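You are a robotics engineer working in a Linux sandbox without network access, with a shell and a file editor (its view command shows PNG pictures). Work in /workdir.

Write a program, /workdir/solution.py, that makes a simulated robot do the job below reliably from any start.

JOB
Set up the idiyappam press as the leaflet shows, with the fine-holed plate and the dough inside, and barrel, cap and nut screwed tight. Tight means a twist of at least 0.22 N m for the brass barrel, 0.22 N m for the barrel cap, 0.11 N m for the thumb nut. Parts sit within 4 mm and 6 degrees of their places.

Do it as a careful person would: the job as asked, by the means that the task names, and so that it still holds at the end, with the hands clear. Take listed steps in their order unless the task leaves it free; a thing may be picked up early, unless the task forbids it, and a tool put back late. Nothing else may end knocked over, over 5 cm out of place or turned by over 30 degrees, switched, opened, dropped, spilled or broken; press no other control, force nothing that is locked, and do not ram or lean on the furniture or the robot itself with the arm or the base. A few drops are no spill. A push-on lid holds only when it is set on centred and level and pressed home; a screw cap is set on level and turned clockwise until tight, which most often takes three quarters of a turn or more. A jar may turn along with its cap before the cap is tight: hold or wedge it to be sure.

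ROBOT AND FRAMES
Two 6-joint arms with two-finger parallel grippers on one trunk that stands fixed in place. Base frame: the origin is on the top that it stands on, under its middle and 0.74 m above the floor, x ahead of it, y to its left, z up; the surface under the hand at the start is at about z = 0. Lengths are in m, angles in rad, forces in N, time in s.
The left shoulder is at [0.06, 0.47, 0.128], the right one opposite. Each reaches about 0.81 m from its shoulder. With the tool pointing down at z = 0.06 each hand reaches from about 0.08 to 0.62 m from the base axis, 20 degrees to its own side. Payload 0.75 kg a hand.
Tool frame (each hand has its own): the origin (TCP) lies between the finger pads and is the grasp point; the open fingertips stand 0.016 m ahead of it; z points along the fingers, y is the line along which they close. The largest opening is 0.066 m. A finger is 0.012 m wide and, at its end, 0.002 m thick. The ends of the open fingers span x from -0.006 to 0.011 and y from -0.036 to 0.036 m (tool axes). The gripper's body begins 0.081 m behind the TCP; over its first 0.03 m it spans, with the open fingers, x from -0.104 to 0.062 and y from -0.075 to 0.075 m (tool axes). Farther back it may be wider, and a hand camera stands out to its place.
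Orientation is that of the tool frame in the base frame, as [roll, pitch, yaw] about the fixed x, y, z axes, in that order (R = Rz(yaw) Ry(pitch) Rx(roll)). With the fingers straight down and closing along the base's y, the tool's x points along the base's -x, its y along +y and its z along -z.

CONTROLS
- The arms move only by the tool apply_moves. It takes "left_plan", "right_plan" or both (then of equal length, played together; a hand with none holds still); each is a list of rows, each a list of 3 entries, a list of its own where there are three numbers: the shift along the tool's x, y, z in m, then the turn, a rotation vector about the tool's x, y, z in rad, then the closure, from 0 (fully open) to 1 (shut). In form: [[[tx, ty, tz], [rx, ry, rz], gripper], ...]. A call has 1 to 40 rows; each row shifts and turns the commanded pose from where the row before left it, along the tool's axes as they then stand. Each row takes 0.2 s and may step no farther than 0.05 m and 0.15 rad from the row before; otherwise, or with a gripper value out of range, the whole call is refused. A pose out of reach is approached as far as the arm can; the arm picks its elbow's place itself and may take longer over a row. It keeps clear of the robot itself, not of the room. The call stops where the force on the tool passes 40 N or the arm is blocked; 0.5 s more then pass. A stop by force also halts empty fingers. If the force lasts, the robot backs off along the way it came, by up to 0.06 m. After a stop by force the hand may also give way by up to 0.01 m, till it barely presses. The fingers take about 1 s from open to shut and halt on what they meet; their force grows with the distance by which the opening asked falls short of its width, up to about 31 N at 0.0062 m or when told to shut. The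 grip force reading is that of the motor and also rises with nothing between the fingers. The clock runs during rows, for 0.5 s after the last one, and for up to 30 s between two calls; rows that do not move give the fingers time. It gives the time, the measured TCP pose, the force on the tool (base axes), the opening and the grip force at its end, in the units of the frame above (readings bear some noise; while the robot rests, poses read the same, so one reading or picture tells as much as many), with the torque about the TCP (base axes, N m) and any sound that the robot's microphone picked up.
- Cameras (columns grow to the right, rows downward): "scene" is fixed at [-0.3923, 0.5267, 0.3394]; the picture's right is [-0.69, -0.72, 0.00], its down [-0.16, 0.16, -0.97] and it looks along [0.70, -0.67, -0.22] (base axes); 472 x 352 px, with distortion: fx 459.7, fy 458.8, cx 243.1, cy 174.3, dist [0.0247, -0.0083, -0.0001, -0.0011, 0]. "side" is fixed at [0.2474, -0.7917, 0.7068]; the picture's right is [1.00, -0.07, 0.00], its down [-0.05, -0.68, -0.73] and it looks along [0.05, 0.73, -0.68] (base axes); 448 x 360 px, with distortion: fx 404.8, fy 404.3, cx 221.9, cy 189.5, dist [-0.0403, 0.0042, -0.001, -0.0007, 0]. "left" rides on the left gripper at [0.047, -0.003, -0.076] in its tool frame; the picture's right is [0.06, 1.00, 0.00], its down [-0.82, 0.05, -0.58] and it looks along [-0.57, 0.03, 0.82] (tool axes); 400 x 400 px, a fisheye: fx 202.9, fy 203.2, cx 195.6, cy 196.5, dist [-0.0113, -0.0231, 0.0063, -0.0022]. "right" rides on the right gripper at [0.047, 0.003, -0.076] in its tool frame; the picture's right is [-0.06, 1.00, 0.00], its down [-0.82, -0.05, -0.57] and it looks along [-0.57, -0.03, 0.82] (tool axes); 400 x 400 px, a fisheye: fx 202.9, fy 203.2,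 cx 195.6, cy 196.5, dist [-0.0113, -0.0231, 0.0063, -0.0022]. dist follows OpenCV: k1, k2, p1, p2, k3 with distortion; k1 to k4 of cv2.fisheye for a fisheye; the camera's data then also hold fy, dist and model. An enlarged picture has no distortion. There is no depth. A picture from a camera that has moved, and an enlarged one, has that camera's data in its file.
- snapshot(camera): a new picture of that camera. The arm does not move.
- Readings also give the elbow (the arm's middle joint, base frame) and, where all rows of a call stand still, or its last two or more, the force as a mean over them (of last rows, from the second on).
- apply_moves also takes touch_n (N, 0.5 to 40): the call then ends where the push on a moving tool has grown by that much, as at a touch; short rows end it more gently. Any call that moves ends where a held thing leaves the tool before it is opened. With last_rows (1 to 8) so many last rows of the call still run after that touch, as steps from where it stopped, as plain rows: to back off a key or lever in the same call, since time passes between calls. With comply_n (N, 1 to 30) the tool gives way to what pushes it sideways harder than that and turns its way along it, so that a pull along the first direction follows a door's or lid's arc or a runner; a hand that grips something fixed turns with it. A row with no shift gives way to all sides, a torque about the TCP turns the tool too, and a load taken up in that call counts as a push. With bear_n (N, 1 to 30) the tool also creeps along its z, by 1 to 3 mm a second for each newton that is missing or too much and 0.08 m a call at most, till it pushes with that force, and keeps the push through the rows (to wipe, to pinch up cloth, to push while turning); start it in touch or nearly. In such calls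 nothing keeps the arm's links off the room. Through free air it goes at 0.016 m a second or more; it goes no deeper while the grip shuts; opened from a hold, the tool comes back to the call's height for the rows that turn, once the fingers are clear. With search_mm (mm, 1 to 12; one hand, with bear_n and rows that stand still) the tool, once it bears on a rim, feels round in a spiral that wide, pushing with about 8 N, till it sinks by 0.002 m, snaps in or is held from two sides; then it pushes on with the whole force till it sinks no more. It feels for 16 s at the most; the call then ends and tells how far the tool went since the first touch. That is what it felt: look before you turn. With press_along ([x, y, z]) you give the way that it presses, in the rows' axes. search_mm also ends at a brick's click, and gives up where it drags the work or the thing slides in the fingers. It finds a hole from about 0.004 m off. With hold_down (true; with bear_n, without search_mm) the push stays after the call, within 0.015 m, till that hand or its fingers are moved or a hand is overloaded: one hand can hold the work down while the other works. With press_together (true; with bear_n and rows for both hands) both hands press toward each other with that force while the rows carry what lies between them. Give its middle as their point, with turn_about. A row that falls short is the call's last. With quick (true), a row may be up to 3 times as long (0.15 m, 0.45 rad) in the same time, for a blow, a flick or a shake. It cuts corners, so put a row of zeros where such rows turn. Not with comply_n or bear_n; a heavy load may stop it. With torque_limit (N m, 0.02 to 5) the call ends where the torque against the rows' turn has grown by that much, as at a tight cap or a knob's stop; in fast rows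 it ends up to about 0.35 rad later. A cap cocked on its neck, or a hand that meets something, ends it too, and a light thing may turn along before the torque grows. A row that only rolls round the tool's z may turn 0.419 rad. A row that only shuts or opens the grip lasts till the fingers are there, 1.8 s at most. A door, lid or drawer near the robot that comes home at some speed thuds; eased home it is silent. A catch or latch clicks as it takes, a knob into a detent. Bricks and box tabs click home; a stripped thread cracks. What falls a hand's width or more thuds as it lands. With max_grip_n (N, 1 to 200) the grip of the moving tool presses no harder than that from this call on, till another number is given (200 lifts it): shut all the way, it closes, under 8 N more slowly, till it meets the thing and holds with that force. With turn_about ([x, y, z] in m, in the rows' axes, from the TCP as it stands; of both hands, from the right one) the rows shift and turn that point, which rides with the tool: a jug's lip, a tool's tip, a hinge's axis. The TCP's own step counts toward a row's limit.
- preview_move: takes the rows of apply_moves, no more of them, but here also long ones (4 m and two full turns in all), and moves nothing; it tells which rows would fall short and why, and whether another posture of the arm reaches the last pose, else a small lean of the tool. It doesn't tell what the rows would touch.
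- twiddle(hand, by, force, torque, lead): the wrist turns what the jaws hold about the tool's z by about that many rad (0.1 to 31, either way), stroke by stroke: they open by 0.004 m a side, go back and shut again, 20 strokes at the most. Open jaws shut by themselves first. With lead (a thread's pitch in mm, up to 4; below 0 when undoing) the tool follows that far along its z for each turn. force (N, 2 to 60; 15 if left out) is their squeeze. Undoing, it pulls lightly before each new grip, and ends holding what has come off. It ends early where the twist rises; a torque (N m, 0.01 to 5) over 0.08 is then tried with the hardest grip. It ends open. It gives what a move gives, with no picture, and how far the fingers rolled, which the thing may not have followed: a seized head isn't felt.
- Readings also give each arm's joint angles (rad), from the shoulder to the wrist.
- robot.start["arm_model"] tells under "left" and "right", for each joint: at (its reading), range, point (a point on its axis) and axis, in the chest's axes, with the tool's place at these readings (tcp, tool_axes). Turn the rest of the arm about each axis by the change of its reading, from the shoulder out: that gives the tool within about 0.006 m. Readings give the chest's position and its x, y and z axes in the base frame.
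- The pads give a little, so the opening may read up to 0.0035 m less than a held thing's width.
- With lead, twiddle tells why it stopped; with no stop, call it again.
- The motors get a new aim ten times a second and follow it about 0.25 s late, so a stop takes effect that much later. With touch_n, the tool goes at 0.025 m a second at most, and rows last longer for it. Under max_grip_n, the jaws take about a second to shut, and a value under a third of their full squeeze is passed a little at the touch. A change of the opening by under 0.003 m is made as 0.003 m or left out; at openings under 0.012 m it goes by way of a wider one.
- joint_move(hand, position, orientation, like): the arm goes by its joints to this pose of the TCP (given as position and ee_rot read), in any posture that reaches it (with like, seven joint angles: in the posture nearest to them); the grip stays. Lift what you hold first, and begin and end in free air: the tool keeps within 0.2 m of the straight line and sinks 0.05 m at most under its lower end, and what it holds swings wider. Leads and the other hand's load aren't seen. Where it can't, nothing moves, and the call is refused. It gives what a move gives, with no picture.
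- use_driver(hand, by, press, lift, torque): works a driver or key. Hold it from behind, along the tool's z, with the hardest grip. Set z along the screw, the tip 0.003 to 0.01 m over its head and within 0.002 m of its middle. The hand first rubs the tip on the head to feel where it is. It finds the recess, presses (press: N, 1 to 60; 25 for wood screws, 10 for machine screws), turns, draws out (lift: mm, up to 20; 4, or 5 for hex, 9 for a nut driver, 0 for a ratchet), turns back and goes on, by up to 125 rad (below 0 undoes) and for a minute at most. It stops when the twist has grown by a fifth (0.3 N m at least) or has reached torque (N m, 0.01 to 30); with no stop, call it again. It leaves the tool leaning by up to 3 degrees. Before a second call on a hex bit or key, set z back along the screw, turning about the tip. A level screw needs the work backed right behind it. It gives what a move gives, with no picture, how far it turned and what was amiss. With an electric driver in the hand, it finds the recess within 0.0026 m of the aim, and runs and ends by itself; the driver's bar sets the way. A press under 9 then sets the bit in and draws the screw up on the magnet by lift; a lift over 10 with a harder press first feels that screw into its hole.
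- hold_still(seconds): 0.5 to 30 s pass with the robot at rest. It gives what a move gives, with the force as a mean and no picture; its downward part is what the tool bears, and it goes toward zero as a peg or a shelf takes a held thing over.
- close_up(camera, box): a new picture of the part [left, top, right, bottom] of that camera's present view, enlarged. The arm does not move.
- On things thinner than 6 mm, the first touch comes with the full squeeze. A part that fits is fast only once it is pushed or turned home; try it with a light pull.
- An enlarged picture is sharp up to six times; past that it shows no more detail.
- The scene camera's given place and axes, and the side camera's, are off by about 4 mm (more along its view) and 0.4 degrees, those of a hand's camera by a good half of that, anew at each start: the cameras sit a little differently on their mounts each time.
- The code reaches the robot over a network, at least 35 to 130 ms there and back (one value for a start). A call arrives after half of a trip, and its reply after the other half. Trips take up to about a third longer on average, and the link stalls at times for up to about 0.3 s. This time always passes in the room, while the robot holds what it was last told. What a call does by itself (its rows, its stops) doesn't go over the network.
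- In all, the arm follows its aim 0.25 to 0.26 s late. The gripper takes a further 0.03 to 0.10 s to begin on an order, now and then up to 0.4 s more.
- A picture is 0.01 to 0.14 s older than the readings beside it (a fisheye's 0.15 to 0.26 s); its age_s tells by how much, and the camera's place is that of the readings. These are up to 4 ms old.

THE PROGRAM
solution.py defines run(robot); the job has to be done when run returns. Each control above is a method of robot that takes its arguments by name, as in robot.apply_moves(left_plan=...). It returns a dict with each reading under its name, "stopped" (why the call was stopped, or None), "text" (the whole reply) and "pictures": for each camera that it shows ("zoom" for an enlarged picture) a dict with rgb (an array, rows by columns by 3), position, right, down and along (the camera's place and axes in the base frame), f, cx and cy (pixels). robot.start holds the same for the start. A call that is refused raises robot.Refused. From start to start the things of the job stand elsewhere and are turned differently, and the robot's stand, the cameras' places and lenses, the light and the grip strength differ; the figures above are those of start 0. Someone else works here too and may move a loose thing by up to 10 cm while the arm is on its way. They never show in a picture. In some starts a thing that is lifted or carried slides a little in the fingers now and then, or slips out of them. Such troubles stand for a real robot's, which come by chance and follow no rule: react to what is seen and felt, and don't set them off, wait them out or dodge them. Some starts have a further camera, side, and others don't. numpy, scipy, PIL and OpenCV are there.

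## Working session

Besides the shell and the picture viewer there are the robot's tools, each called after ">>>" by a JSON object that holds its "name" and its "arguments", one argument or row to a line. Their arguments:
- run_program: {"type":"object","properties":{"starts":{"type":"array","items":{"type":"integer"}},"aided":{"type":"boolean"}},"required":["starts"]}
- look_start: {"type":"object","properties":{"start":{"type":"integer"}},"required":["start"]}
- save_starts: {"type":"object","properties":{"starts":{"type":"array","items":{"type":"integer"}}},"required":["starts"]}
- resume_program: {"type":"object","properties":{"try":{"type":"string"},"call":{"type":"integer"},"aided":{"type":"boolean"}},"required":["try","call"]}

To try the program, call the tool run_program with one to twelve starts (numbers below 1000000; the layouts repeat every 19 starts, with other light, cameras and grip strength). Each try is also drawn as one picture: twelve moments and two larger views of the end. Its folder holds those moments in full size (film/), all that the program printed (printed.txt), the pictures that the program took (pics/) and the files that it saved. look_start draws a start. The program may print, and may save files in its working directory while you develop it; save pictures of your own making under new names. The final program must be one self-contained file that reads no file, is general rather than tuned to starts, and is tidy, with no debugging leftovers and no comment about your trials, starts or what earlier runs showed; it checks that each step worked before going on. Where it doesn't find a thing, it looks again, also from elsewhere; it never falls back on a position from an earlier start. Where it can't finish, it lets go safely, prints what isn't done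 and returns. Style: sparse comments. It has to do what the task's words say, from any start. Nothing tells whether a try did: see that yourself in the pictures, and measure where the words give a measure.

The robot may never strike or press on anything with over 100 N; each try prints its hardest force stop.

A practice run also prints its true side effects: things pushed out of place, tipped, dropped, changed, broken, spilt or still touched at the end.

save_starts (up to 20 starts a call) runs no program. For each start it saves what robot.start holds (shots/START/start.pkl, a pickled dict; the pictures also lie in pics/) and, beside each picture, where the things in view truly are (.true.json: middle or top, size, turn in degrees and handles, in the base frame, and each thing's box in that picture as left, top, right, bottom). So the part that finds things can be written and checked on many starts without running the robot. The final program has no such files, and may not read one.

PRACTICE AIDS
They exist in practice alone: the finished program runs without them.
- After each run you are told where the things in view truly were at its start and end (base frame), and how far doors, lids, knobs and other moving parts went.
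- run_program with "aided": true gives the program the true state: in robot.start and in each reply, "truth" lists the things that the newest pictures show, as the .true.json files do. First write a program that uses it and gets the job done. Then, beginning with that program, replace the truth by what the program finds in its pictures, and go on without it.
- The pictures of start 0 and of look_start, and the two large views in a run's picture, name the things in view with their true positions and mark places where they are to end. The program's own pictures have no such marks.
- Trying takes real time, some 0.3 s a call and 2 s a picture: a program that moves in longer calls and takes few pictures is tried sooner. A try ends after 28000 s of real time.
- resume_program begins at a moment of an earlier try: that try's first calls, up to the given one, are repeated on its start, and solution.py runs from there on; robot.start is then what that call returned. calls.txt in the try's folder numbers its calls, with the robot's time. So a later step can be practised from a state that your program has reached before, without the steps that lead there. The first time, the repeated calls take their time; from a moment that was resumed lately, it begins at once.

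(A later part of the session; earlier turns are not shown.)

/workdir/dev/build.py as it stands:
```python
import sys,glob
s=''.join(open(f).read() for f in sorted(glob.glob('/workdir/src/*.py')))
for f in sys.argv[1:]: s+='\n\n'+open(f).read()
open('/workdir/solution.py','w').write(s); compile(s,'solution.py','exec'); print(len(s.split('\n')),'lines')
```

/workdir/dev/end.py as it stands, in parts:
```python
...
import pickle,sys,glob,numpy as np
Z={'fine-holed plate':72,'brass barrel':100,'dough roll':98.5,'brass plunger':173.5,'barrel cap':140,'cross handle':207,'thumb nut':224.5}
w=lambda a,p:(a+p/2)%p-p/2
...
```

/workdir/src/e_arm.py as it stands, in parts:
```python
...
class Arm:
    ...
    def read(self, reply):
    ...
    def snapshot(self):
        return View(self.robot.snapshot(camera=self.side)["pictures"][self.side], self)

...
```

```bash
cd /workdir; for s in 241 213 236 247 222; do echo "== $s"; grep "HEIGHT\|== mount\|== tighten nut\|line_up_handle\|find_square\| screw_against\|set_nut_on" runs/100_start$s/log.txt | grep -v "\->" | sed -n '/mount cap/,$p' | sed "s/{'dough roll': //; s/'brass plunger'://; s/  */ /g" | cut -c1-62 | tr '\n' '|' | cut -c1-1500; echo; done; sed -n '/== mount nut/,$p' runs/100_start241/log.txt | grep -v "^.\{10\} *fit " | cut -c1-130 | sed -n '14,90p'
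```

```text
== 241
 250 422 == mount cap: ck_250| 251 428 HEIGHT 99.0, 173.0} [0.039, 0.039, 0.045] tilt 0| 288 479 HEIGHT 97.0, 171.0} [0.039, 0.039, 0.045] tilt 0| 289 480 HEIGHT 96.0, 168.0} [0.039, 0.039, 0.045] tilt 0| 290 482 HEIGHT 98.0, 173.0} [0.039, 0.039, 0.045] tilt 0| 291 483 HEIGHT 99.0, 173.0} [0.039, 0.039, 0.045] tilt 0| 292 484 HEIGHT 99.0, 174.0} [0.039, 0.039, 0.045] tilt 1| 294 487 HEIGHT 99.0, 173.0} [0.039, 0.039, 0.045] tilt 0| 296 489 HEIGHT 99.0, 174.0} [0.039, 0.039, 0.045] tilt 0| 297 491 HEIGHT 99.0, 173.0} [0.039, 0.039, 0.045] tilt 0| 361 583 == mount handle: ck_361| 388 621 HEIGHT 98.0, 173.0} [0.039, 0.039, 0.045] tilt 0| 388 621 find_square right [256 -46 199]L0| 390 630 HEIGHT 99.0, 173.0} [0.039, 0.039, 0.045] tilt 0| 391 631 HEIGHT 98.0, 172.0} [0.039, 0.039, 0.045] tilt 0| 392 632 HEIGHT 99.0, 173.0} [0.039, 0.039, 0.045] tilt 0| 396 634 == mount nut: ck_396| 416 666 set_nut_on right [255 -45 220]L0| 420 671 HEIGHT 98.0, 172.0} [0.039, 0.039, 0.045] tilt 0| 423 673 HEIGHT 97.0, 171.0} [0.039, 0.039, 0.045] tilt 0| 427 674 == tighten nut: ck_427| 427 674 screw_against right 0.0770 plunger cap 4.1888 [-3 0 4| 438 696 HEIGHT 98.0, 172.0} [0.039, 0.039, 0.045] tilt 0| 445 704 HEIGHT 98.0, 173.0} [0.039, 0.039, 0.045] tilt 0| 478 774 HEIGHT 98.0, 174.0} [0.039, 0.039, 0.045] tilt 0| 480 776 HEIGHT 98.0, 173.0} [0.039, 0.039, 0.045] tilt 0| 487 793 HEIGHT 99.0, 174.0} [0.039, 0.039, 0.045] tilt 0| 489 795 HEIGHT 98.0, 174.0} [0.039, 0.039, 0.045] tilt 0| 491 799 

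== 213
 259 379 == mount cap: ck_259| 260 391 HEIGHT 99.0, 173.0} [0.039, 0.039, 0.045] tilt 0| 387 559 == mount handle: ck_387| 434 628 HEIGHT 99.0, 174.0} [0.039, 0.039, 0.045] tilt 0| 435 629 HEIGHT 98.0, 172.0} [0.039, 0.039, 0.045] tilt 0| 435 629 find_square left [231 33 199]L0| 436 635 HEIGHT 99.0, 173.0} [0.039, 0.039, 0.045] tilt 0| 438 638 HEIGHT 98.0, 172.0} [0.039, 0.039, 0.045] tilt 0| 439 640 HEIGHT 99.0, 173.0} [0.039, 0.039, 0.045] tilt 0| 443 641 == mount nut: ck_443| 463 677 set_nut_on right [229 31 220]L0| 465 678 HEIGHT 98.0, 173.0} [0.039, 0.039, 0.045] tilt 0| 466 680 HEIGHT 98.0, 172.0} [0.039, 0.039, 0.045] tilt 0| 469 681 HEIGHT 97.0, 171.0} [0.039, 0.039, 0.045] tilt 0| 473 683 == tighten nut: ck_473| 474 688 screw_against left 0.0770 plunger cap 2.0944 [-3 0 42| 485 708 HEIGHT 98.0, 172.0} [0.039, 0.039, 0.045] tilt 0| 497 726 HEIGHT 98.0, 173.0} [0.039, 0.039, 0.045] tilt 0| 506 744 HEIGHT 99.0, 174.0} [0.039, 0.039, 0.045] tilt 0| 508 746 HEIGHT 98.0, 174.0} [0.039, 0.039, 0.045] tilt 0| 509 747 HEIGHT 98.0, 173.0} [0.039, 0.039, 0.045] tilt 0| 530 786 HEIGHT 99.0, 174.0} [0.039, 0.039, 0.045] tilt 0| 532 788 HEIGHT 98.0, 174.0} [0.039, 0.039, 0.045] tilt 0| 533 789 HEIGHT 99.0, 174.0} [0.039, 0.039, 0.045] tilt 0| 544 812 HEIGHT 98.0, 173.0} [0.039, 0.039, 0.045] tilt 0| 548 816 HEIGHT 99.0, 174.0} [0.039, 0.039, 0.045] tilt 0| 551 826 HEIGHT 99.0, 173.0} [0.039, 0.039, 0.045] tilt 0| 552 829 HEIGHT 98.0, 173.0} [0.039, 0.039, 0.045] tilt 0| 558 842 HEI

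== 236
 308 457 == mount cap: ck_308| 309 475 HEIGHT 99.0, 173.0} [0.039, 0.039, 0.045] tilt 0| 364 554 HEIGHT 99.0, 174.0} [0.039, 0.039, 0.045] tilt 0| 365 555 HEIGHT 99.0, 173.0} [0.039, 0.039, 0.045] tilt 0| 366 556 HEIGHT 99.0, 174.0} [0.039, 0.039, 0.045] tilt 0| 367 558 HEIGHT 98.0, 173.0} [0.039, 0.039, 0.045] tilt 0| 370 562 HEIGHT 99.0, 174.0} [0.039, 0.039, 0.045] tilt 0| 371 567 HEIGHT 99.0, 173.0} [0.039, 0.039, 0.045] tilt 0| 375 572 HEIGHT 99.0, 174.0} [0.039, 0.039, 0.045] tilt 0| 376 574 HEIGHT 99.0, 173.0} [0.039, 0.039, 0.045] tilt 0| 446 667 == mount handle: ck_446| 497 738 HEIGHT 98.0, 173.0} [0.039, 0.039, 0.045] tilt 0| 498 739 find_square left [259 34 200]L0| 499 746 HEIGHT 97.0, 171.0} [0.039, 0.039, 0.045] tilt 0| 500 748 HEIGHT 98.0, 173.0} [0.039, 0.039, 0.045] tilt 0| 502 750 HEIGHT 99.0, 173.0} [0.039, 0.039, 0.045] tilt 0| 506 752 == mount nut: ck_506| 530 788 set_nut_on right [261 34 220]L0| 533 791 HEIGHT 98.0, 173.0} [0.039, 0.039, 0.045] tilt 0| 534 792 HEIGHT 97.0, 171.0} [0.039, 0.039, 0.045] tilt 0| 541 795 == tighten nut: ck_541| 542 801 screw_against left 0.0770 plunger cap 2.0944 [-3 0 42| 551 815 HEIGHT 98.0, 172.0} [0.039, 0.039, 0.045] tilt 0| 553 822 HEIGHT 98.0, 173.0} [0.039, 0.039, 0.045] tilt 0| 562 830 HEIGHT 99.0, 173.0} [0.039, 0.039, 0.045] tilt 0| 568 843 HEIGHT 98.0, 173.0} [0.039, 0.039, 0.045] tilt 0| 571 848 HEIGHT 99.0, 173.0} [0.039, 0.039, 0.045] tilt 0| 580 856 HEIGHT 98.0, 173.0} [0.039, 0.039, 0.045] tilt 0| 584 871 HEI

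== 247
 254 427 == mount cap: ck_254| 255 433 HEIGHT 99.0, 173.0} [0.039, 0.039, 0.045] tilt 0| 356 581 == mount handle: ck_356| 385 628 HEIGHT 98.0, 173.0} [0.039, 0.039, 0.045] tilt 0| 385 628 find_square right [289 -81 200]L0| 387 636 HEIGHT 99.0, 173.0} [0.039, 0.039, 0.045] tilt 0| 388 638 HEIGHT 98.0, 173.0} [0.039, 0.039, 0.045] tilt 0| 389 639 HEIGHT 99.0, 173.0} [0.039, 0.039, 0.045] tilt 0| 393 640 == mount nut: ck_393| 415 678 set_nut_on right [290 -81 220]L0| 418 681 HEIGHT 98.0, 173.0} [0.039, 0.039, 0.045] tilt 0| 419 682 HEIGHT 98.0, 172.0} [0.039, 0.039, 0.045] tilt 0| 421 682 HEIGHT 98.0, 173.0} [0.039, 0.039, 0.045] tilt 0| 422 685 HEIGHT 97.0, 170.0} [0.039, 0.039, 0.045] tilt 0| 423 686 HEIGHT 96.0, 169.0} [0.039, 0.039, 0.045] tilt 0| 426 686 == tighten nut: ck_426| 426 686 screw_against right 0.0770 plunger cap 4.3633 [-3 0 4| 436 707 HEIGHT 97.0, 170.0} [0.039, 0.039, 0.045] tilt 0| 439 710 HEIGHT 97.0, 171.0} [0.039, 0.039, 0.045] tilt 0| 444 723 HEIGHT 98.0, 172.0} [0.039, 0.039, 0.045] tilt 0| 465 764 HEIGHT 98.0, 173.0} [0.039, 0.039, 0.045] tilt 0| 468 770 HEIGHT 98.0, 172.0} [0.039, 0.039, 0.045] tilt 0| 484 805 HEIGHT 97.0, 171.0} [0.039, 0.039, 0.045] tilt 0| 487 808 HEIGHT 98.0, 171.0} [0.039, 0.039, 0.045] tilt 0| 488 811 HEIGHT 98.0, 172.0} [0.039, 0.039, 0.045] tilt 0| 495 826 HEIGHT 97.0, 171.0} [0.039, 0.039, 0.045] tilt 0| 499 832 HEIGHT 98.0, 172.0} [0.039, 0.039, 0.045] tilt 0| 517 863 HEIGHT 97.0, 171.0} [0.039, 0.039, 0.045] tilt 0| 518 864 

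== 222
 271 437 == mount cap: ck_271| 272 441 HEIGHT 99.0, 173.0} [0.039, 0.039, 0.045] tilt 0| 365 572 == mount handle: ck_365| 394 616 HEIGHT 98.0, 173.0} [0.039, 0.039, 0.045] tilt 0| 394 616 find_square right [257 -46 199]L0| 395 622 HEIGHT 99.0, 173.0} [0.039, 0.039, 0.045] tilt 0| 396 624 HEIGHT 98.0, 173.0} [0.039, 0.039, 0.045] tilt 0| 398 627 HEIGHT 99.0, 173.0} [0.039, 0.039, 0.045] tilt 0| 402 628 == mount nut: ck_402| 422 666 set_nut_on right [256 -47 220]L0| 425 669 HEIGHT 98.0, 173.0} [0.039, 0.039, 0.045] tilt 0| 426 670 HEIGHT 98.0, 172.0} [0.039, 0.039, 0.045] tilt 0| 429 672 HEIGHT 98.0, 173.0} [0.039, 0.039, 0.045] tilt 0| 433 673 == tighten nut: ck_433| 433 673 screw_against right 0.0770 plunger cap 4.1888 [-3 0 4| 446 694 HEIGHT 99.0, 174.0} [0.039, 0.039, 0.045] tilt 0| 464 731 HEIGHT 99.0, 175.0} [0.039, 0.039, 0.045] tilt 0| 466 733 HEIGHT 99.0, 174.0} [0.039, 0.039, 0.045] tilt 0| 473 750 HEIGHT 99.0, 175.0} [0.039, 0.039, 0.045] tilt 0| 475 752 HEIGHT 99.0, 174.0} [0.039, 0.039, 0.045] tilt 0| 478 757 HEIGHT 98.0, 173.0} [0.039, 0.039, 0.045] tilt 0| 482 760 HEIGHT 99.0, 173.0} [0.039, 0.039, 0.045] tilt 0| 483 762 HEIGHT 99.0, 174.0} [0.039, 0.039, 0.045] tilt 0| 484 770 HEIGHT 99.0, 175.0} [0.039, 0.039, 0.045] tilt 0| 486 772 HEIGHT 99.0, 174.0} [0.039, 0.039, 0.045] tilt 0| 503 809 HEIGHT 99.0, 175.0} [0.039, 0.039, 0.045] tilt 0| 505 811 HEIGHT 99.0, 174.0} [0.039, 0.039, 0.045] tilt 0| 528 847 HEIGHT 98.0, 173.0} [0.039, 0.039, 0.045] tilt 0| 529 849 

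 416  666    entry [-0.3 -0.1 15.8 -0.1 -0.   0. ]
 416  666    insert right nut [255 -45 215]L0
 416  666     set_nut_on right [255 -45 220]L0
 416  666      handle_height right
 417  666      -> handle_height 0.1991 nut 230.4
 417  666      lower right [255 -45 220]L0
 418  668          right z245.8 Fz3.0 w27 rows3
 419  670          right z241.2 Fz3.4 w27 rows4
 420  671       HEIGHT {'dough roll': 98.0, 'brass plunger': 172.0} [0.039, 0.039, 0.045] tilt 0
 420  671          right z239.0 Fz2.6 w27 rows3
 420  671      -> lower True left [ 0.  -0.1  0.7  0.1  0.   0. ]
 421  671      handle_height right
 422  671      -> handle_height 0.1978 nut 221.1
 422  671     -> set_nut_on True 
 422  671    -> insert True 
 423  673    HEIGHT {'dough roll': 97.0, 'brass plunger': 171.0} [0.039, 0.039, 0.045] tilt 0
 423  673       right z238.3 Fz2.6 w50 rows2
 424  674    is_seated right nut 0.0055
 427  674    -> is_seated True 
 427  674   == tighten nut: ck_427
 427  674   tighten nut
 427  674    screw_against right 0.0770 plunger cap 4.1888 [-3 0 42]L90
 434  692        left z178.3 Fz1.9 w35 rows4
 436  694        left z179.2 Fz2.8 w35 rows1
 437  694        left z179.4 Fz-0.2 w35 rows1
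 437  694     close_on left plunger
 438  696      HEIGHT {'dough roll': 98.0, 'brass plunger': 172.0} [0.039, 0.039, 0.045] tilt 0
 438  696         left z180.3 Fz0.3 w9 rows3
 438  696     -> close_on  w8.9
 438  696     screw right nut 0.0770
 438  696      stroke right nut 5.2000 0.0770
 441  701          right z240.5 Fz4.1 w50 rows2
 442  702          right z240.0 Fz2.4 w50 rows1
 443  702          right z240.1 Fz1.7 w50 rows1
 444  703          right z239.5 Fz3.6 w50 rows1
 445  704       HEIGHT {'dough roll': 98.0, 'brass plunger': 173.0} [0.039, 0.039, 0.045] tilt 0
 445  704          right z239.2 Fz1.5 w50 rows1
 445  704       close_on right nut
 446  706           right z238.5 Fz-0.4 w26 rows3
 446  706       -> close_on  w26.4
 447  715          right z238.2 Fz0.5 w26 rows39
 448  716          right z238.2 Fz1.1 w26 rows1
 449  717          right z238.4 Fz-0.5 w50 rows1
 449  717      -> stroke (5.1930,False) true [0.255, -0.048, 0.229] yaw 21.0 tilt 2 z239.7
 449  717      stroke right nut 5.2000 0.0770
 450  718          right z241.3 Fz-4.5 w50 rows2
 451  721          right z242.1 Fz-0.2 w50 rows14
 453  723          right z240.3 Fz3.4 w50 rows1
 454  724          right z240.3 Fz-0.9 w50 rows1
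 454  724       close_on right nut
 455  725           right z240.4 Fz0.3 w27 rows3
 455  725       -> close_on  w27.0
 456  734          right z241.1 Fz-0.1 w27 rows39
 457  734          right z241.0 Fz-4.2 w27 rows1
 458  736          right z241.1 Fz1.8 w51 rows1
 458  736      -> stroke (5.1947,False) true [0.255, -0.048, 0.228] yaw 88.0 tilt 2 z242.4
 458  736      stroke right nut 5.2000 0.0770
 459  739          right z242.1 Fz-3.4 w51 rows14
 461  740          right z242.0 Fz3.3 w51 rows1
 462  741          right z241.8 Fz3.0 w51 rows1
 463  742          right z237.5 Fz3.4 w51 rows1
 464  743          right z237.6 Fz-1.1 w51 rows1
 465  744          right z239.6 Fz-2.9 w51 rows1
 466  744          right z239.7 Fz2.9 w51 rows1
 467  745          right z238.9 Fz1.5 w51 rows1
 467  745       close_on right nut
 468  747           right z239.1 Fz0.0 w27 rows3
 468  747       -> close_on  w27.2
 469  755          right z239.3 Fz0.0 w27 rows39
 470  756          right z239.3 Fz-0.2 w27 rows1
 471  757          right z239.4 Fz-1.5 w50 rows1
 471  757      -> stroke (5.1930,False) true [0.256, -0.047, 0.228] yaw 152.0 tilt 1 z240.7
 471  757      stroke right nut 5.2000 0.0770
 472  758          right z241.5 Fz-4.5 w50 rows2
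 473  761          right z242.4 Fz0.7 w50 rows14
 475  763          right z237.7 Fz3.5 w50 rows1
 476  764          right z237.3 Fz0.9 w50 rows1
```

```bash
cd /workdir; for s in 247 213; do sed -n '/ line_up_handle/,$p' runs/100_start$s/log.txt | grep "HEIGHT\|> line_up\| turn_handle right\| turn_handle left\|Fz" | sed "s/{'dough roll': //; s/'brass plunger'://; s/  */ /g; s/\[0.039.*//; s/^ [0-9]* [0-9]* //; s/right //; s/left //" | tr '\n' '|' | cut -c1-1300; echo; echo; done; tail -5 runs/099_start241/calls.txt; cat > solution.py <<'E'
import numpy as np
def run(robot):
    T={}; st={'g':1-0.0504/0.066}
    def show(tag,r):
        for t in r.get('truth') or []: T[t['name']]=t
        d,p,b=T.get('dough roll'),T.get('brass plunger'),T.get('brass barrel')
        if not d or not p or not b: return print(tag,'?')
        o=lambda t:tuple(int(round(v*1e3)) for v in np.subtract(t['centre'],b['centre'])[:2])
        print(f"{tag}: hand {r['right_position'][2]*1e3:.1f} F{r['right_ft_force'][2]} w{r['right_gripper_width']*1e3:.0f} dough {d['centre'][2]*1e3:.0f} {o(d)} y{d['yaw']:.0f} t{d['tilt']} plunger {p['centre'][2]*1e3:.0f} y{p['yaw']:.0f} t{p['tilt']}")
    def mv(tag,dz=0,turn=0,g=None,n=2,rest=2):
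        if g is not None: st['g']=g
        r=robot.apply_moves(right_plan=[[[0,0,dz/n],[0,0,turn/n],st['g']]]*n+[[[0,0,0],[0,0,0],st['g']]]*rest)
        if tag: show(tag,r)
    OPEN=st['g']
    show('start',robot.snapshot(camera='right'))
    mv('down',0.024); mv('shut',g=1.0)
    for i in range(4): mv('up',-0.004)
    mv('hold',n=10)
    mv('lower',0.004); mv('lower',0.004); mv('open',g=OPEN); mv('wait',n=12)
    for i in range(6):
        mv('',0.004); mv('',g=1.0); mv('',-0.006); mv('turned',turn=-0.175,n=3); mv('',0.002); mv('',g=OPEN); mv('rest',turn=0.175,n=5)
E
```

```text
turn_handle -2.0701 0.0349|z237.8 Fz2.9 w50 rows2|z237.1 Fz2.4 w50 rows1|z237.2 Fz0.0 w50 rows1|z237.3 Fz0.8 w50 rows1|z237.3 Fz2.3 w27 rows3|HEIGHT 99.0, 174.0} |z237.4 Fz-1.3 w27 rows1|z237.4 Fz-2.6 w27 rows4|HEIGHT 98.0, 173.0} |z237.5 Fz-1.1 w51 rows2|-> line_up_handle sunk 0.3 true [0.287, -0.08, 0.173] yaw 151.0 tilt 0|


turn_handle 2.2899 0.0349|z238.0 Fz4.6 w50 rows2|z236.9 Fz-2.1 w50 rows1|HEIGHT 98.0, 173.0} |z238.9 Fz0.1 w26 rows3|HEIGHT 99.0, 174.0} |z239.3 Fz-5.7 w26 rows2|z239.3 Fz-1.7 w26 rows4|HEIGHT 98.0, 172.0} |z239.4 Fz-3.3 w50 rows2|HEIGHT 97.0, 171.0} |turn_handle 3.3389 0.0349|z236.9 Fz2.5 w50 rows2|z236.9 Fz1.1 w50 rows1|HEIGHT 98.0, 172.0} |z237.0 Fz2.5 w27 rows3|HEIGHT 98.0, 173.0} |z238.6 Fz0.3 w27 rows2|HEIGHT 99.0, 174.0} |z239.0 Fz1.7 w27 rows15|HEIGHT 98.0, 172.0} |z239.0 Fz-0.2 w51 rows2|HEIGHT 97.0, 171.0} |turn_handle 4.3855 0.0349|z237.5 Fz3.5 w51 rows2|z237.3 Fz4.1 w51 rows1|z237.5 Fz4.4 w51 rows1|z237.0 Fz2.9 w51 rows1|z237.1 Fz2.0 w27 rows3|HEIGHT 98.0, 173.0} |z238.3 Fz-0.7 w27 rows2|z238.4 Fz3.5 w27 rows15|z238.2 Fz-0.5 w50 rows2|-> line_up_handle sunk 0.8 true [0.234, 0.031, 0.173] yaw -19.0 tilt 0|


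753 1198.4 s close_up
754 1200.3 s close_up
755 1201.6 s apply_moves
756 1203.4 s apply_moves
757 1207.7 s apply_moves
```

>>> {"name": "resume_program", "arguments": {
  "try": "099_start241",
  "call": 754,
  "aided": true
}}

```text
start 241: the program crashed; ended at 1200 s after 1 calls; force stops 0; side effects: none; picture: runs/101_start241/film.png
truly, at the start (base frame, m): press stand middle [0.258, -0.046, 0.036], turned -74.0 degrees; fine-holed plate middle [0.429, 0.246, 0.026], turned -101.0 degrees; dough roll middle [0.242, 0.265, 0.027], turned -88.0 degrees; brass plunger middle [0.264, -0.483, 0.053], turned -143.0 degrees; cross handle middle [0.251, -0.258, 0.008], turned 27.0 degrees; brass barrel middle [0.317, 0.143, 0.029], turned 3.0 degrees; barrel cap middle [0.439, -0.116, 0.012], turned 104.0 degrees; thumb nut middle [0.321, -0.351, 0.01], turned 44.0 degrees; slotted plate middle [0.413, 0.167, 0.026], turned -71.0 degrees; steel saucer middle [0.242, 0.265, 0.006], turned -88.0 degrees; leaflet middle [0.648, -0.165, 0.133], turned -91.0 degrees; plate rest middle [0.429, 0.246, 0.011], turned -101.0 degrees; star plate middle [0.445, 0.324, 0.026], turned -101.0 degrees
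truly, at the end (base frame, m): press stand middle [0.257, -0.046, 0.036], turned -75.0 degrees; fine-holed plate middle [0.257, -0.045, 0.072], turned 50.0 degrees; dough roll middle [0.257, -0.046, 0.096], turned 110.0 degrees; brass plunger middle [0.257, -0.045, 0.169], turned 74.0 degrees; cross handle middle [0.256, -0.045, 0.203], turned -15.0 degrees; brass barrel middle [0.257, -0.046, 0.1], turned -120.0 degrees; barrel cap middle [0.257, -0.046, 0.14], turned -118.0 degrees; thumb nut middle [0.257, -0.045, 0.22], turned 58.0 degrees; star plate middle [0.445, 0.324, 0.026], turned -101.0 degrees; steel saucer middle [0.242, 0.266, 0.006], turned -88.0 degrees; slotted plate middle [0.413, 0.167, 0.026], turned -71.0 degrees; plate rest middle [0.429, 0.246, 0.011], turned -101.0 degrees; steel canister middle [0.69, 0.52, 0.068], turned -76.0 degrees; leaflet middle [0.648, -0.165, 0.133], turned -91.0 degrees
Traceback (most recent call last):
  File "solution.py", line 15, in run
    show('start',robot.snapshot(camera='right'))
    ~~~~^^^^^^^^^^^^^^^^^^^^^^^^^^^^^^^^^^^^^^^^
  File "solution.py", line 9, in show
    print(f"{tag}: hand {r['right_position'][2]*1e3:.1f} F{r['right_ft_force'][2]} w{r['right_gripper_width']*1e3:.0f} dough {d['centre'][2]*1e3:.0f} {o(d)} y{d['yaw']:.0f} t{d['tilt']} plunger {p['centre'][2]*1e3:.0f} y{p['yaw']:.0f} t{p['tilt']}")
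                         ~^^^^^^^^^^^^^^^^^^
KeyError: 'right_position'
```

```bash
cd /workdir; sed -i "s/    show('start',robot.snapshot(camera='right'))/    robot.snapshot(camera='right'); mv('start')/" solution.py
```

```text
(no output)
```

>>> {"name": "resume_program", "arguments": {
  "try": "099_start241",
  "call": 754,
  "aided": true
}}

```text
start 241: the program ran to its end; ended at 1289 s after 55 calls; force stops 0; side effects: none; picture: runs/102_start241/film.png
truly, at the start (base frame, m): press stand middle [0.258, -0.046, 0.036], turned -74.0 degrees; fine-holed plate middle [0.429, 0.246, 0.026], turned -101.0 degrees; dough roll middle [0.242, 0.265, 0.027], turned -88.0 degrees; brass plunger middle [0.264, -0.483, 0.053], turned -143.0 degrees; cross handle middle [0.251, -0.258, 0.008], turned 27.0 degrees; brass barrel middle [0.317, 0.143, 0.029], turned 3.0 degrees; barrel cap middle [0.439, -0.116, 0.012], turned 104.0 degrees; thumb nut middle [0.321, -0.351, 0.01], turned 44.0 degrees; slotted plate middle [0.413, 0.167, 0.026], turned -71.0 degrees; steel saucer middle [0.242, 0.265, 0.006], turned -88.0 degrees; leaflet middle [0.648, -0.165, 0.133], turned -91.0 degrees; plate rest middle [0.429, 0.246, 0.011], turned -101.0 degrees; star plate middle [0.445, 0.324, 0.026], turned -101.0 degrees
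truly, at the end (base frame, m): press stand middle [0.257, -0.046, 0.036], turned -75.0 degrees; brass plunger middle [0.257, -0.045, 0.171], turned 131.0 degrees; cross handle middle [0.257, -0.045, 0.204], turned 42.0 degrees; brass barrel middle [0.257, -0.046, 0.1], turned -120.0 degrees; barrel cap middle [0.257, -0.046, 0.14], turned -118.0 degrees; thumb nut middle [0.257, -0.045, 0.222], turned 116.0 degrees; star plate middle [0.445, 0.324, 0.026], turned -101.0 degrees; slotted plate middle [0.413, 0.167, 0.026], turned -71.0 degrees; steel saucer middle [0.242, 0.266, 0.006], turned -88.0 degrees; plate rest middle [0.429, 0.246, 0.011], turned -101.0 degrees; leaflet middle [0.648, -0.165, 0.133], turned -91.0 degrees; steel canister middle [0.69, 0.52, 0.068], turned -76.0 degrees
start ?
down ?
shut ?
up ?
up ?
up ?
up ?
hold ?
lower ?
lower ?
open ?
wait ?
turned ?
rest ?
turned ?
rest ?
turned ?
rest ?
turned ?
rest ?
turned ?
rest ?
turned ?
rest ?
```

```bash
cd /workdir; python3 - <<'E'
s=open('solution.py').read()
s=s.replace("if not d or not p or not b: return print(tag,'?')","if not p or not b: return print(tag,'?',list(T))\n        d=d or dict(p,centre=[0,0,0])")
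s=s.replace("robot.snapshot(camera='right');","T.update({t['name']:t for t in robot.start.get('truth') or []}); T.update({t['name']:t for t in robot.snapshot(camera='scene').get('truth') or []});")
open('solution.py','w').write(s)
E
```

```text
(no output)
```

>>> {"name": "resume_program", "arguments": {
  "try": "099_start241",
  "call": 754,
  "aided": true
}}

```text
start 241: the program ran to its end; ended at 1289 s after 55 calls; force stops 0; side effects: none; picture: runs/103_start241/film.png
truly, at the start (base frame, m): press stand middle [0.258, -0.046, 0.036], turned -74.0 degrees; fine-holed plate middle [0.429, 0.246, 0.026], turned -101.0 degrees; dough roll middle [0.242, 0.265, 0.027], turned -88.0 degrees; brass plunger middle [0.264, -0.483, 0.053], turned -143.0 degrees; cross handle middle [0.251, -0.258, 0.008], turned 27.0 degrees; brass barrel middle [0.317, 0.143, 0.029], turned 3.0 degrees; barrel cap middle [0.439, -0.116, 0.012], turned 104.0 degrees; thumb nut middle [0.321, -0.351, 0.01], turned 44.0 degrees; slotted plate middle [0.413, 0.167, 0.026], turned -71.0 degrees; steel saucer middle [0.242, 0.265, 0.006], turned -88.0 degrees; leaflet middle [0.648, -0.165, 0.133], turned -91.0 degrees; plate rest middle [0.429, 0.246, 0.011], turned -101.0 degrees; star plate middle [0.445, 0.324, 0.026], turned -101.0 degrees
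truly, at the end (base frame, m): press stand middle [0.257, -0.046, 0.036], turned -75.0 degrees; brass plunger middle [0.257, -0.045, 0.171], turned 131.0 degrees; cross handle middle [0.257, -0.045, 0.204], turned 42.0 degrees; brass barrel middle [0.257, -0.046, 0.1], turned -120.0 degrees; barrel cap middle [0.257, -0.046, 0.14], turned -118.0 degrees; thumb nut middle [0.257, -0.045, 0.222], turned 116.0 degrees; star plate middle [0.445, 0.324, 0.026], turned -101.0 degrees; slotted plate middle [0.413, 0.167, 0.026], turned -71.0 degrees; steel saucer middle [0.242, 0.266, 0.006], turned -88.0 degrees; plate rest middle [0.429, 0.246, 0.011], turned -101.0 degrees; leaflet middle [0.648, -0.165, 0.133], turned -91.0 degrees; steel canister middle [0.69, 0.52, 0.068], turned -76.0 degrees
start: hand 256.7 F-3.1 w50 dough 0 (-257, 46) y74 t0 plunger 169 y74 t0
down: hand 226.3 F3.4 w50 dough 0 (-257, 46) y74 t0 plunger 169 y74 t0
shut: hand 226.4 F4.1 w26 dough 0 (-257, 46) y74 t1 plunger 170 y74 t1
up: hand 228.3 F-3.1 w26 dough 0 (-257, 46) y74 t1 plunger 172 y74 t1
up: hand 234.0 F-7.1 w26 dough 0 (-257, 46) y74 t1 plunger 177 y74 t1
up: hand 237.7 F-10.8 w26 dough 0 (-257, 46) y74 t1 plunger 181 y74 t1
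up: hand 237.8 F-15.4 w26 dough 0 (-257, 46) y75 t1 plunger 181 y75 t1
hold: hand 237.9 F-15.8 w26 dough 0 (-257, 46) y74 t1 plunger 181 y74 t1
lower: hand 236.4 F0.3 w26 dough 0 (-257, 46) y75 t1 plunger 179 y75 t1
lower: hand 230.7 F3.2 w26 dough 0 (-257, 46) y75 t1 plunger 174 y75 t1
open: hand 230.9 F2.2 w50 dough 0 (-257, 46) y75 t0 plunger 170 y75 t0
wait: hand 231.3 F2.5 w50 dough 0 (-257, 46) y75 t0 plunger 169 y75 t0
turned: hand 233.0 F-4.3 w26 dough 0 (-257, 46) y84 t1 plunger 175 y84 t1
rest: hand 233.0 F-0.4 w50 dough 0 (-257, 46) y85 t0 plunger 169 y85 t0
turned: hand 236.5 F-5.3 w27 dough 0 (-257, 46) y93 t1 plunger 178 y93 t1
rest: hand 236.7 F-1.2 w51 dough 0 (-257, 46) y93 t0 plunger 169 y93 t0
turned: hand 238.2 F-5.0 w27 dough 0 (-257, 46) y102 t1 plunger 176 y102 t1
rest: hand 237.8 F0.1 w50 dough 0 (-257, 46) y102 t0 plunger 169 y102 t0
turned: hand 238.7 F-1.6 w27 dough 0 (-257, 46) y112 t1 plunger 174 y112 t1
rest: hand 238.4 F-0.3 w51 dough 0 (-257, 46) y113 t0 plunger 169 y113 t0
turned: hand 239.4 F-5.9 w26 dough 0 (-257, 46) y122 t1 plunger 176 y122 t1
rest: hand 239.2 F2.0 w50 dough 0 (-257, 46) y122 t0 plunger 169 y122 t0
turned: hand 239.2 F-6.1 w27 dough 0 (-257, 46) y131 t1 plunger 176 y131 t1
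rest: hand 237.6 F-3.1 w51 dough 0 (-257, 46) y131 t0 plunger 171 y131 t0
```

```bash
cd /workdir && python3 dev/build.py && cmp solution.py /tmp/solution_097.py && echo same && wc -l solution.py && ls src dev && cat /tmp/sub.py
```

```text
2149 lines
same
2148 solution.py
dev:
__pycache__
build.py
cal005.pkl
cal011.pkl
caps.py
cmd.py
end.py
hp.py
jn.py
kin.py
kin0.py
layouts.py
lg.py
mont.py
non.py
nuts.py
o_a.py
o_b.py
o_c.py
o_d.py
o_dev.py
o_drop.py
o_e.py
o_log.py
o_probe15.py
o_rake.py
o_survey.py
o_t.py
o_x.py
o_z.py
off.py
rd.py
ring.py
sl.py
src_v1
sv.py
sy.py
sy2.py
t1.py
t10.py
t11.py
t12.py
t13.py
t14.py
t15.py
t16.py
t17.py
t18.py
t19.py
t2.py
t20.py
t21.py
t22.py
t23.py
t24.py
t25.py
t3.py
t30.py
t31.py
t32.py
t33.py
t4.py
t40.py
t41.py
t42.py
t43.py
t44.py
t45.py
t46.py
t47.py
t48.py
t5.py
t50.py
t6.py
t60.py
t61.py
t62.py
t63.py
t64.py
t65.py
t66.py
t67.py
t68.py
t69.py
t7.py
t70.py
t71.py
t72.py
t73.py
t74.py
t8.py
t9.py
tq.py
vis0.py
zp.py
zq.py
zr.py
zs.py
zt.py

src:
a_math.py
b_shapes.py
c_things.py
d_view.py
e_arm.py
f_room.py
g_find.py
h_cell.py
i_plan.py
j_job.py
def sub(f,a,b,n=1):
    f='/workdir/src/'+f if '/' not in f else f
    s=open(f).read(); assert s.count(a)>=1,(f,a); assert n==0 or s.count(a)==n,(f,a,s.count(a)); open(f,'w').write(s.replace(a,b))
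```

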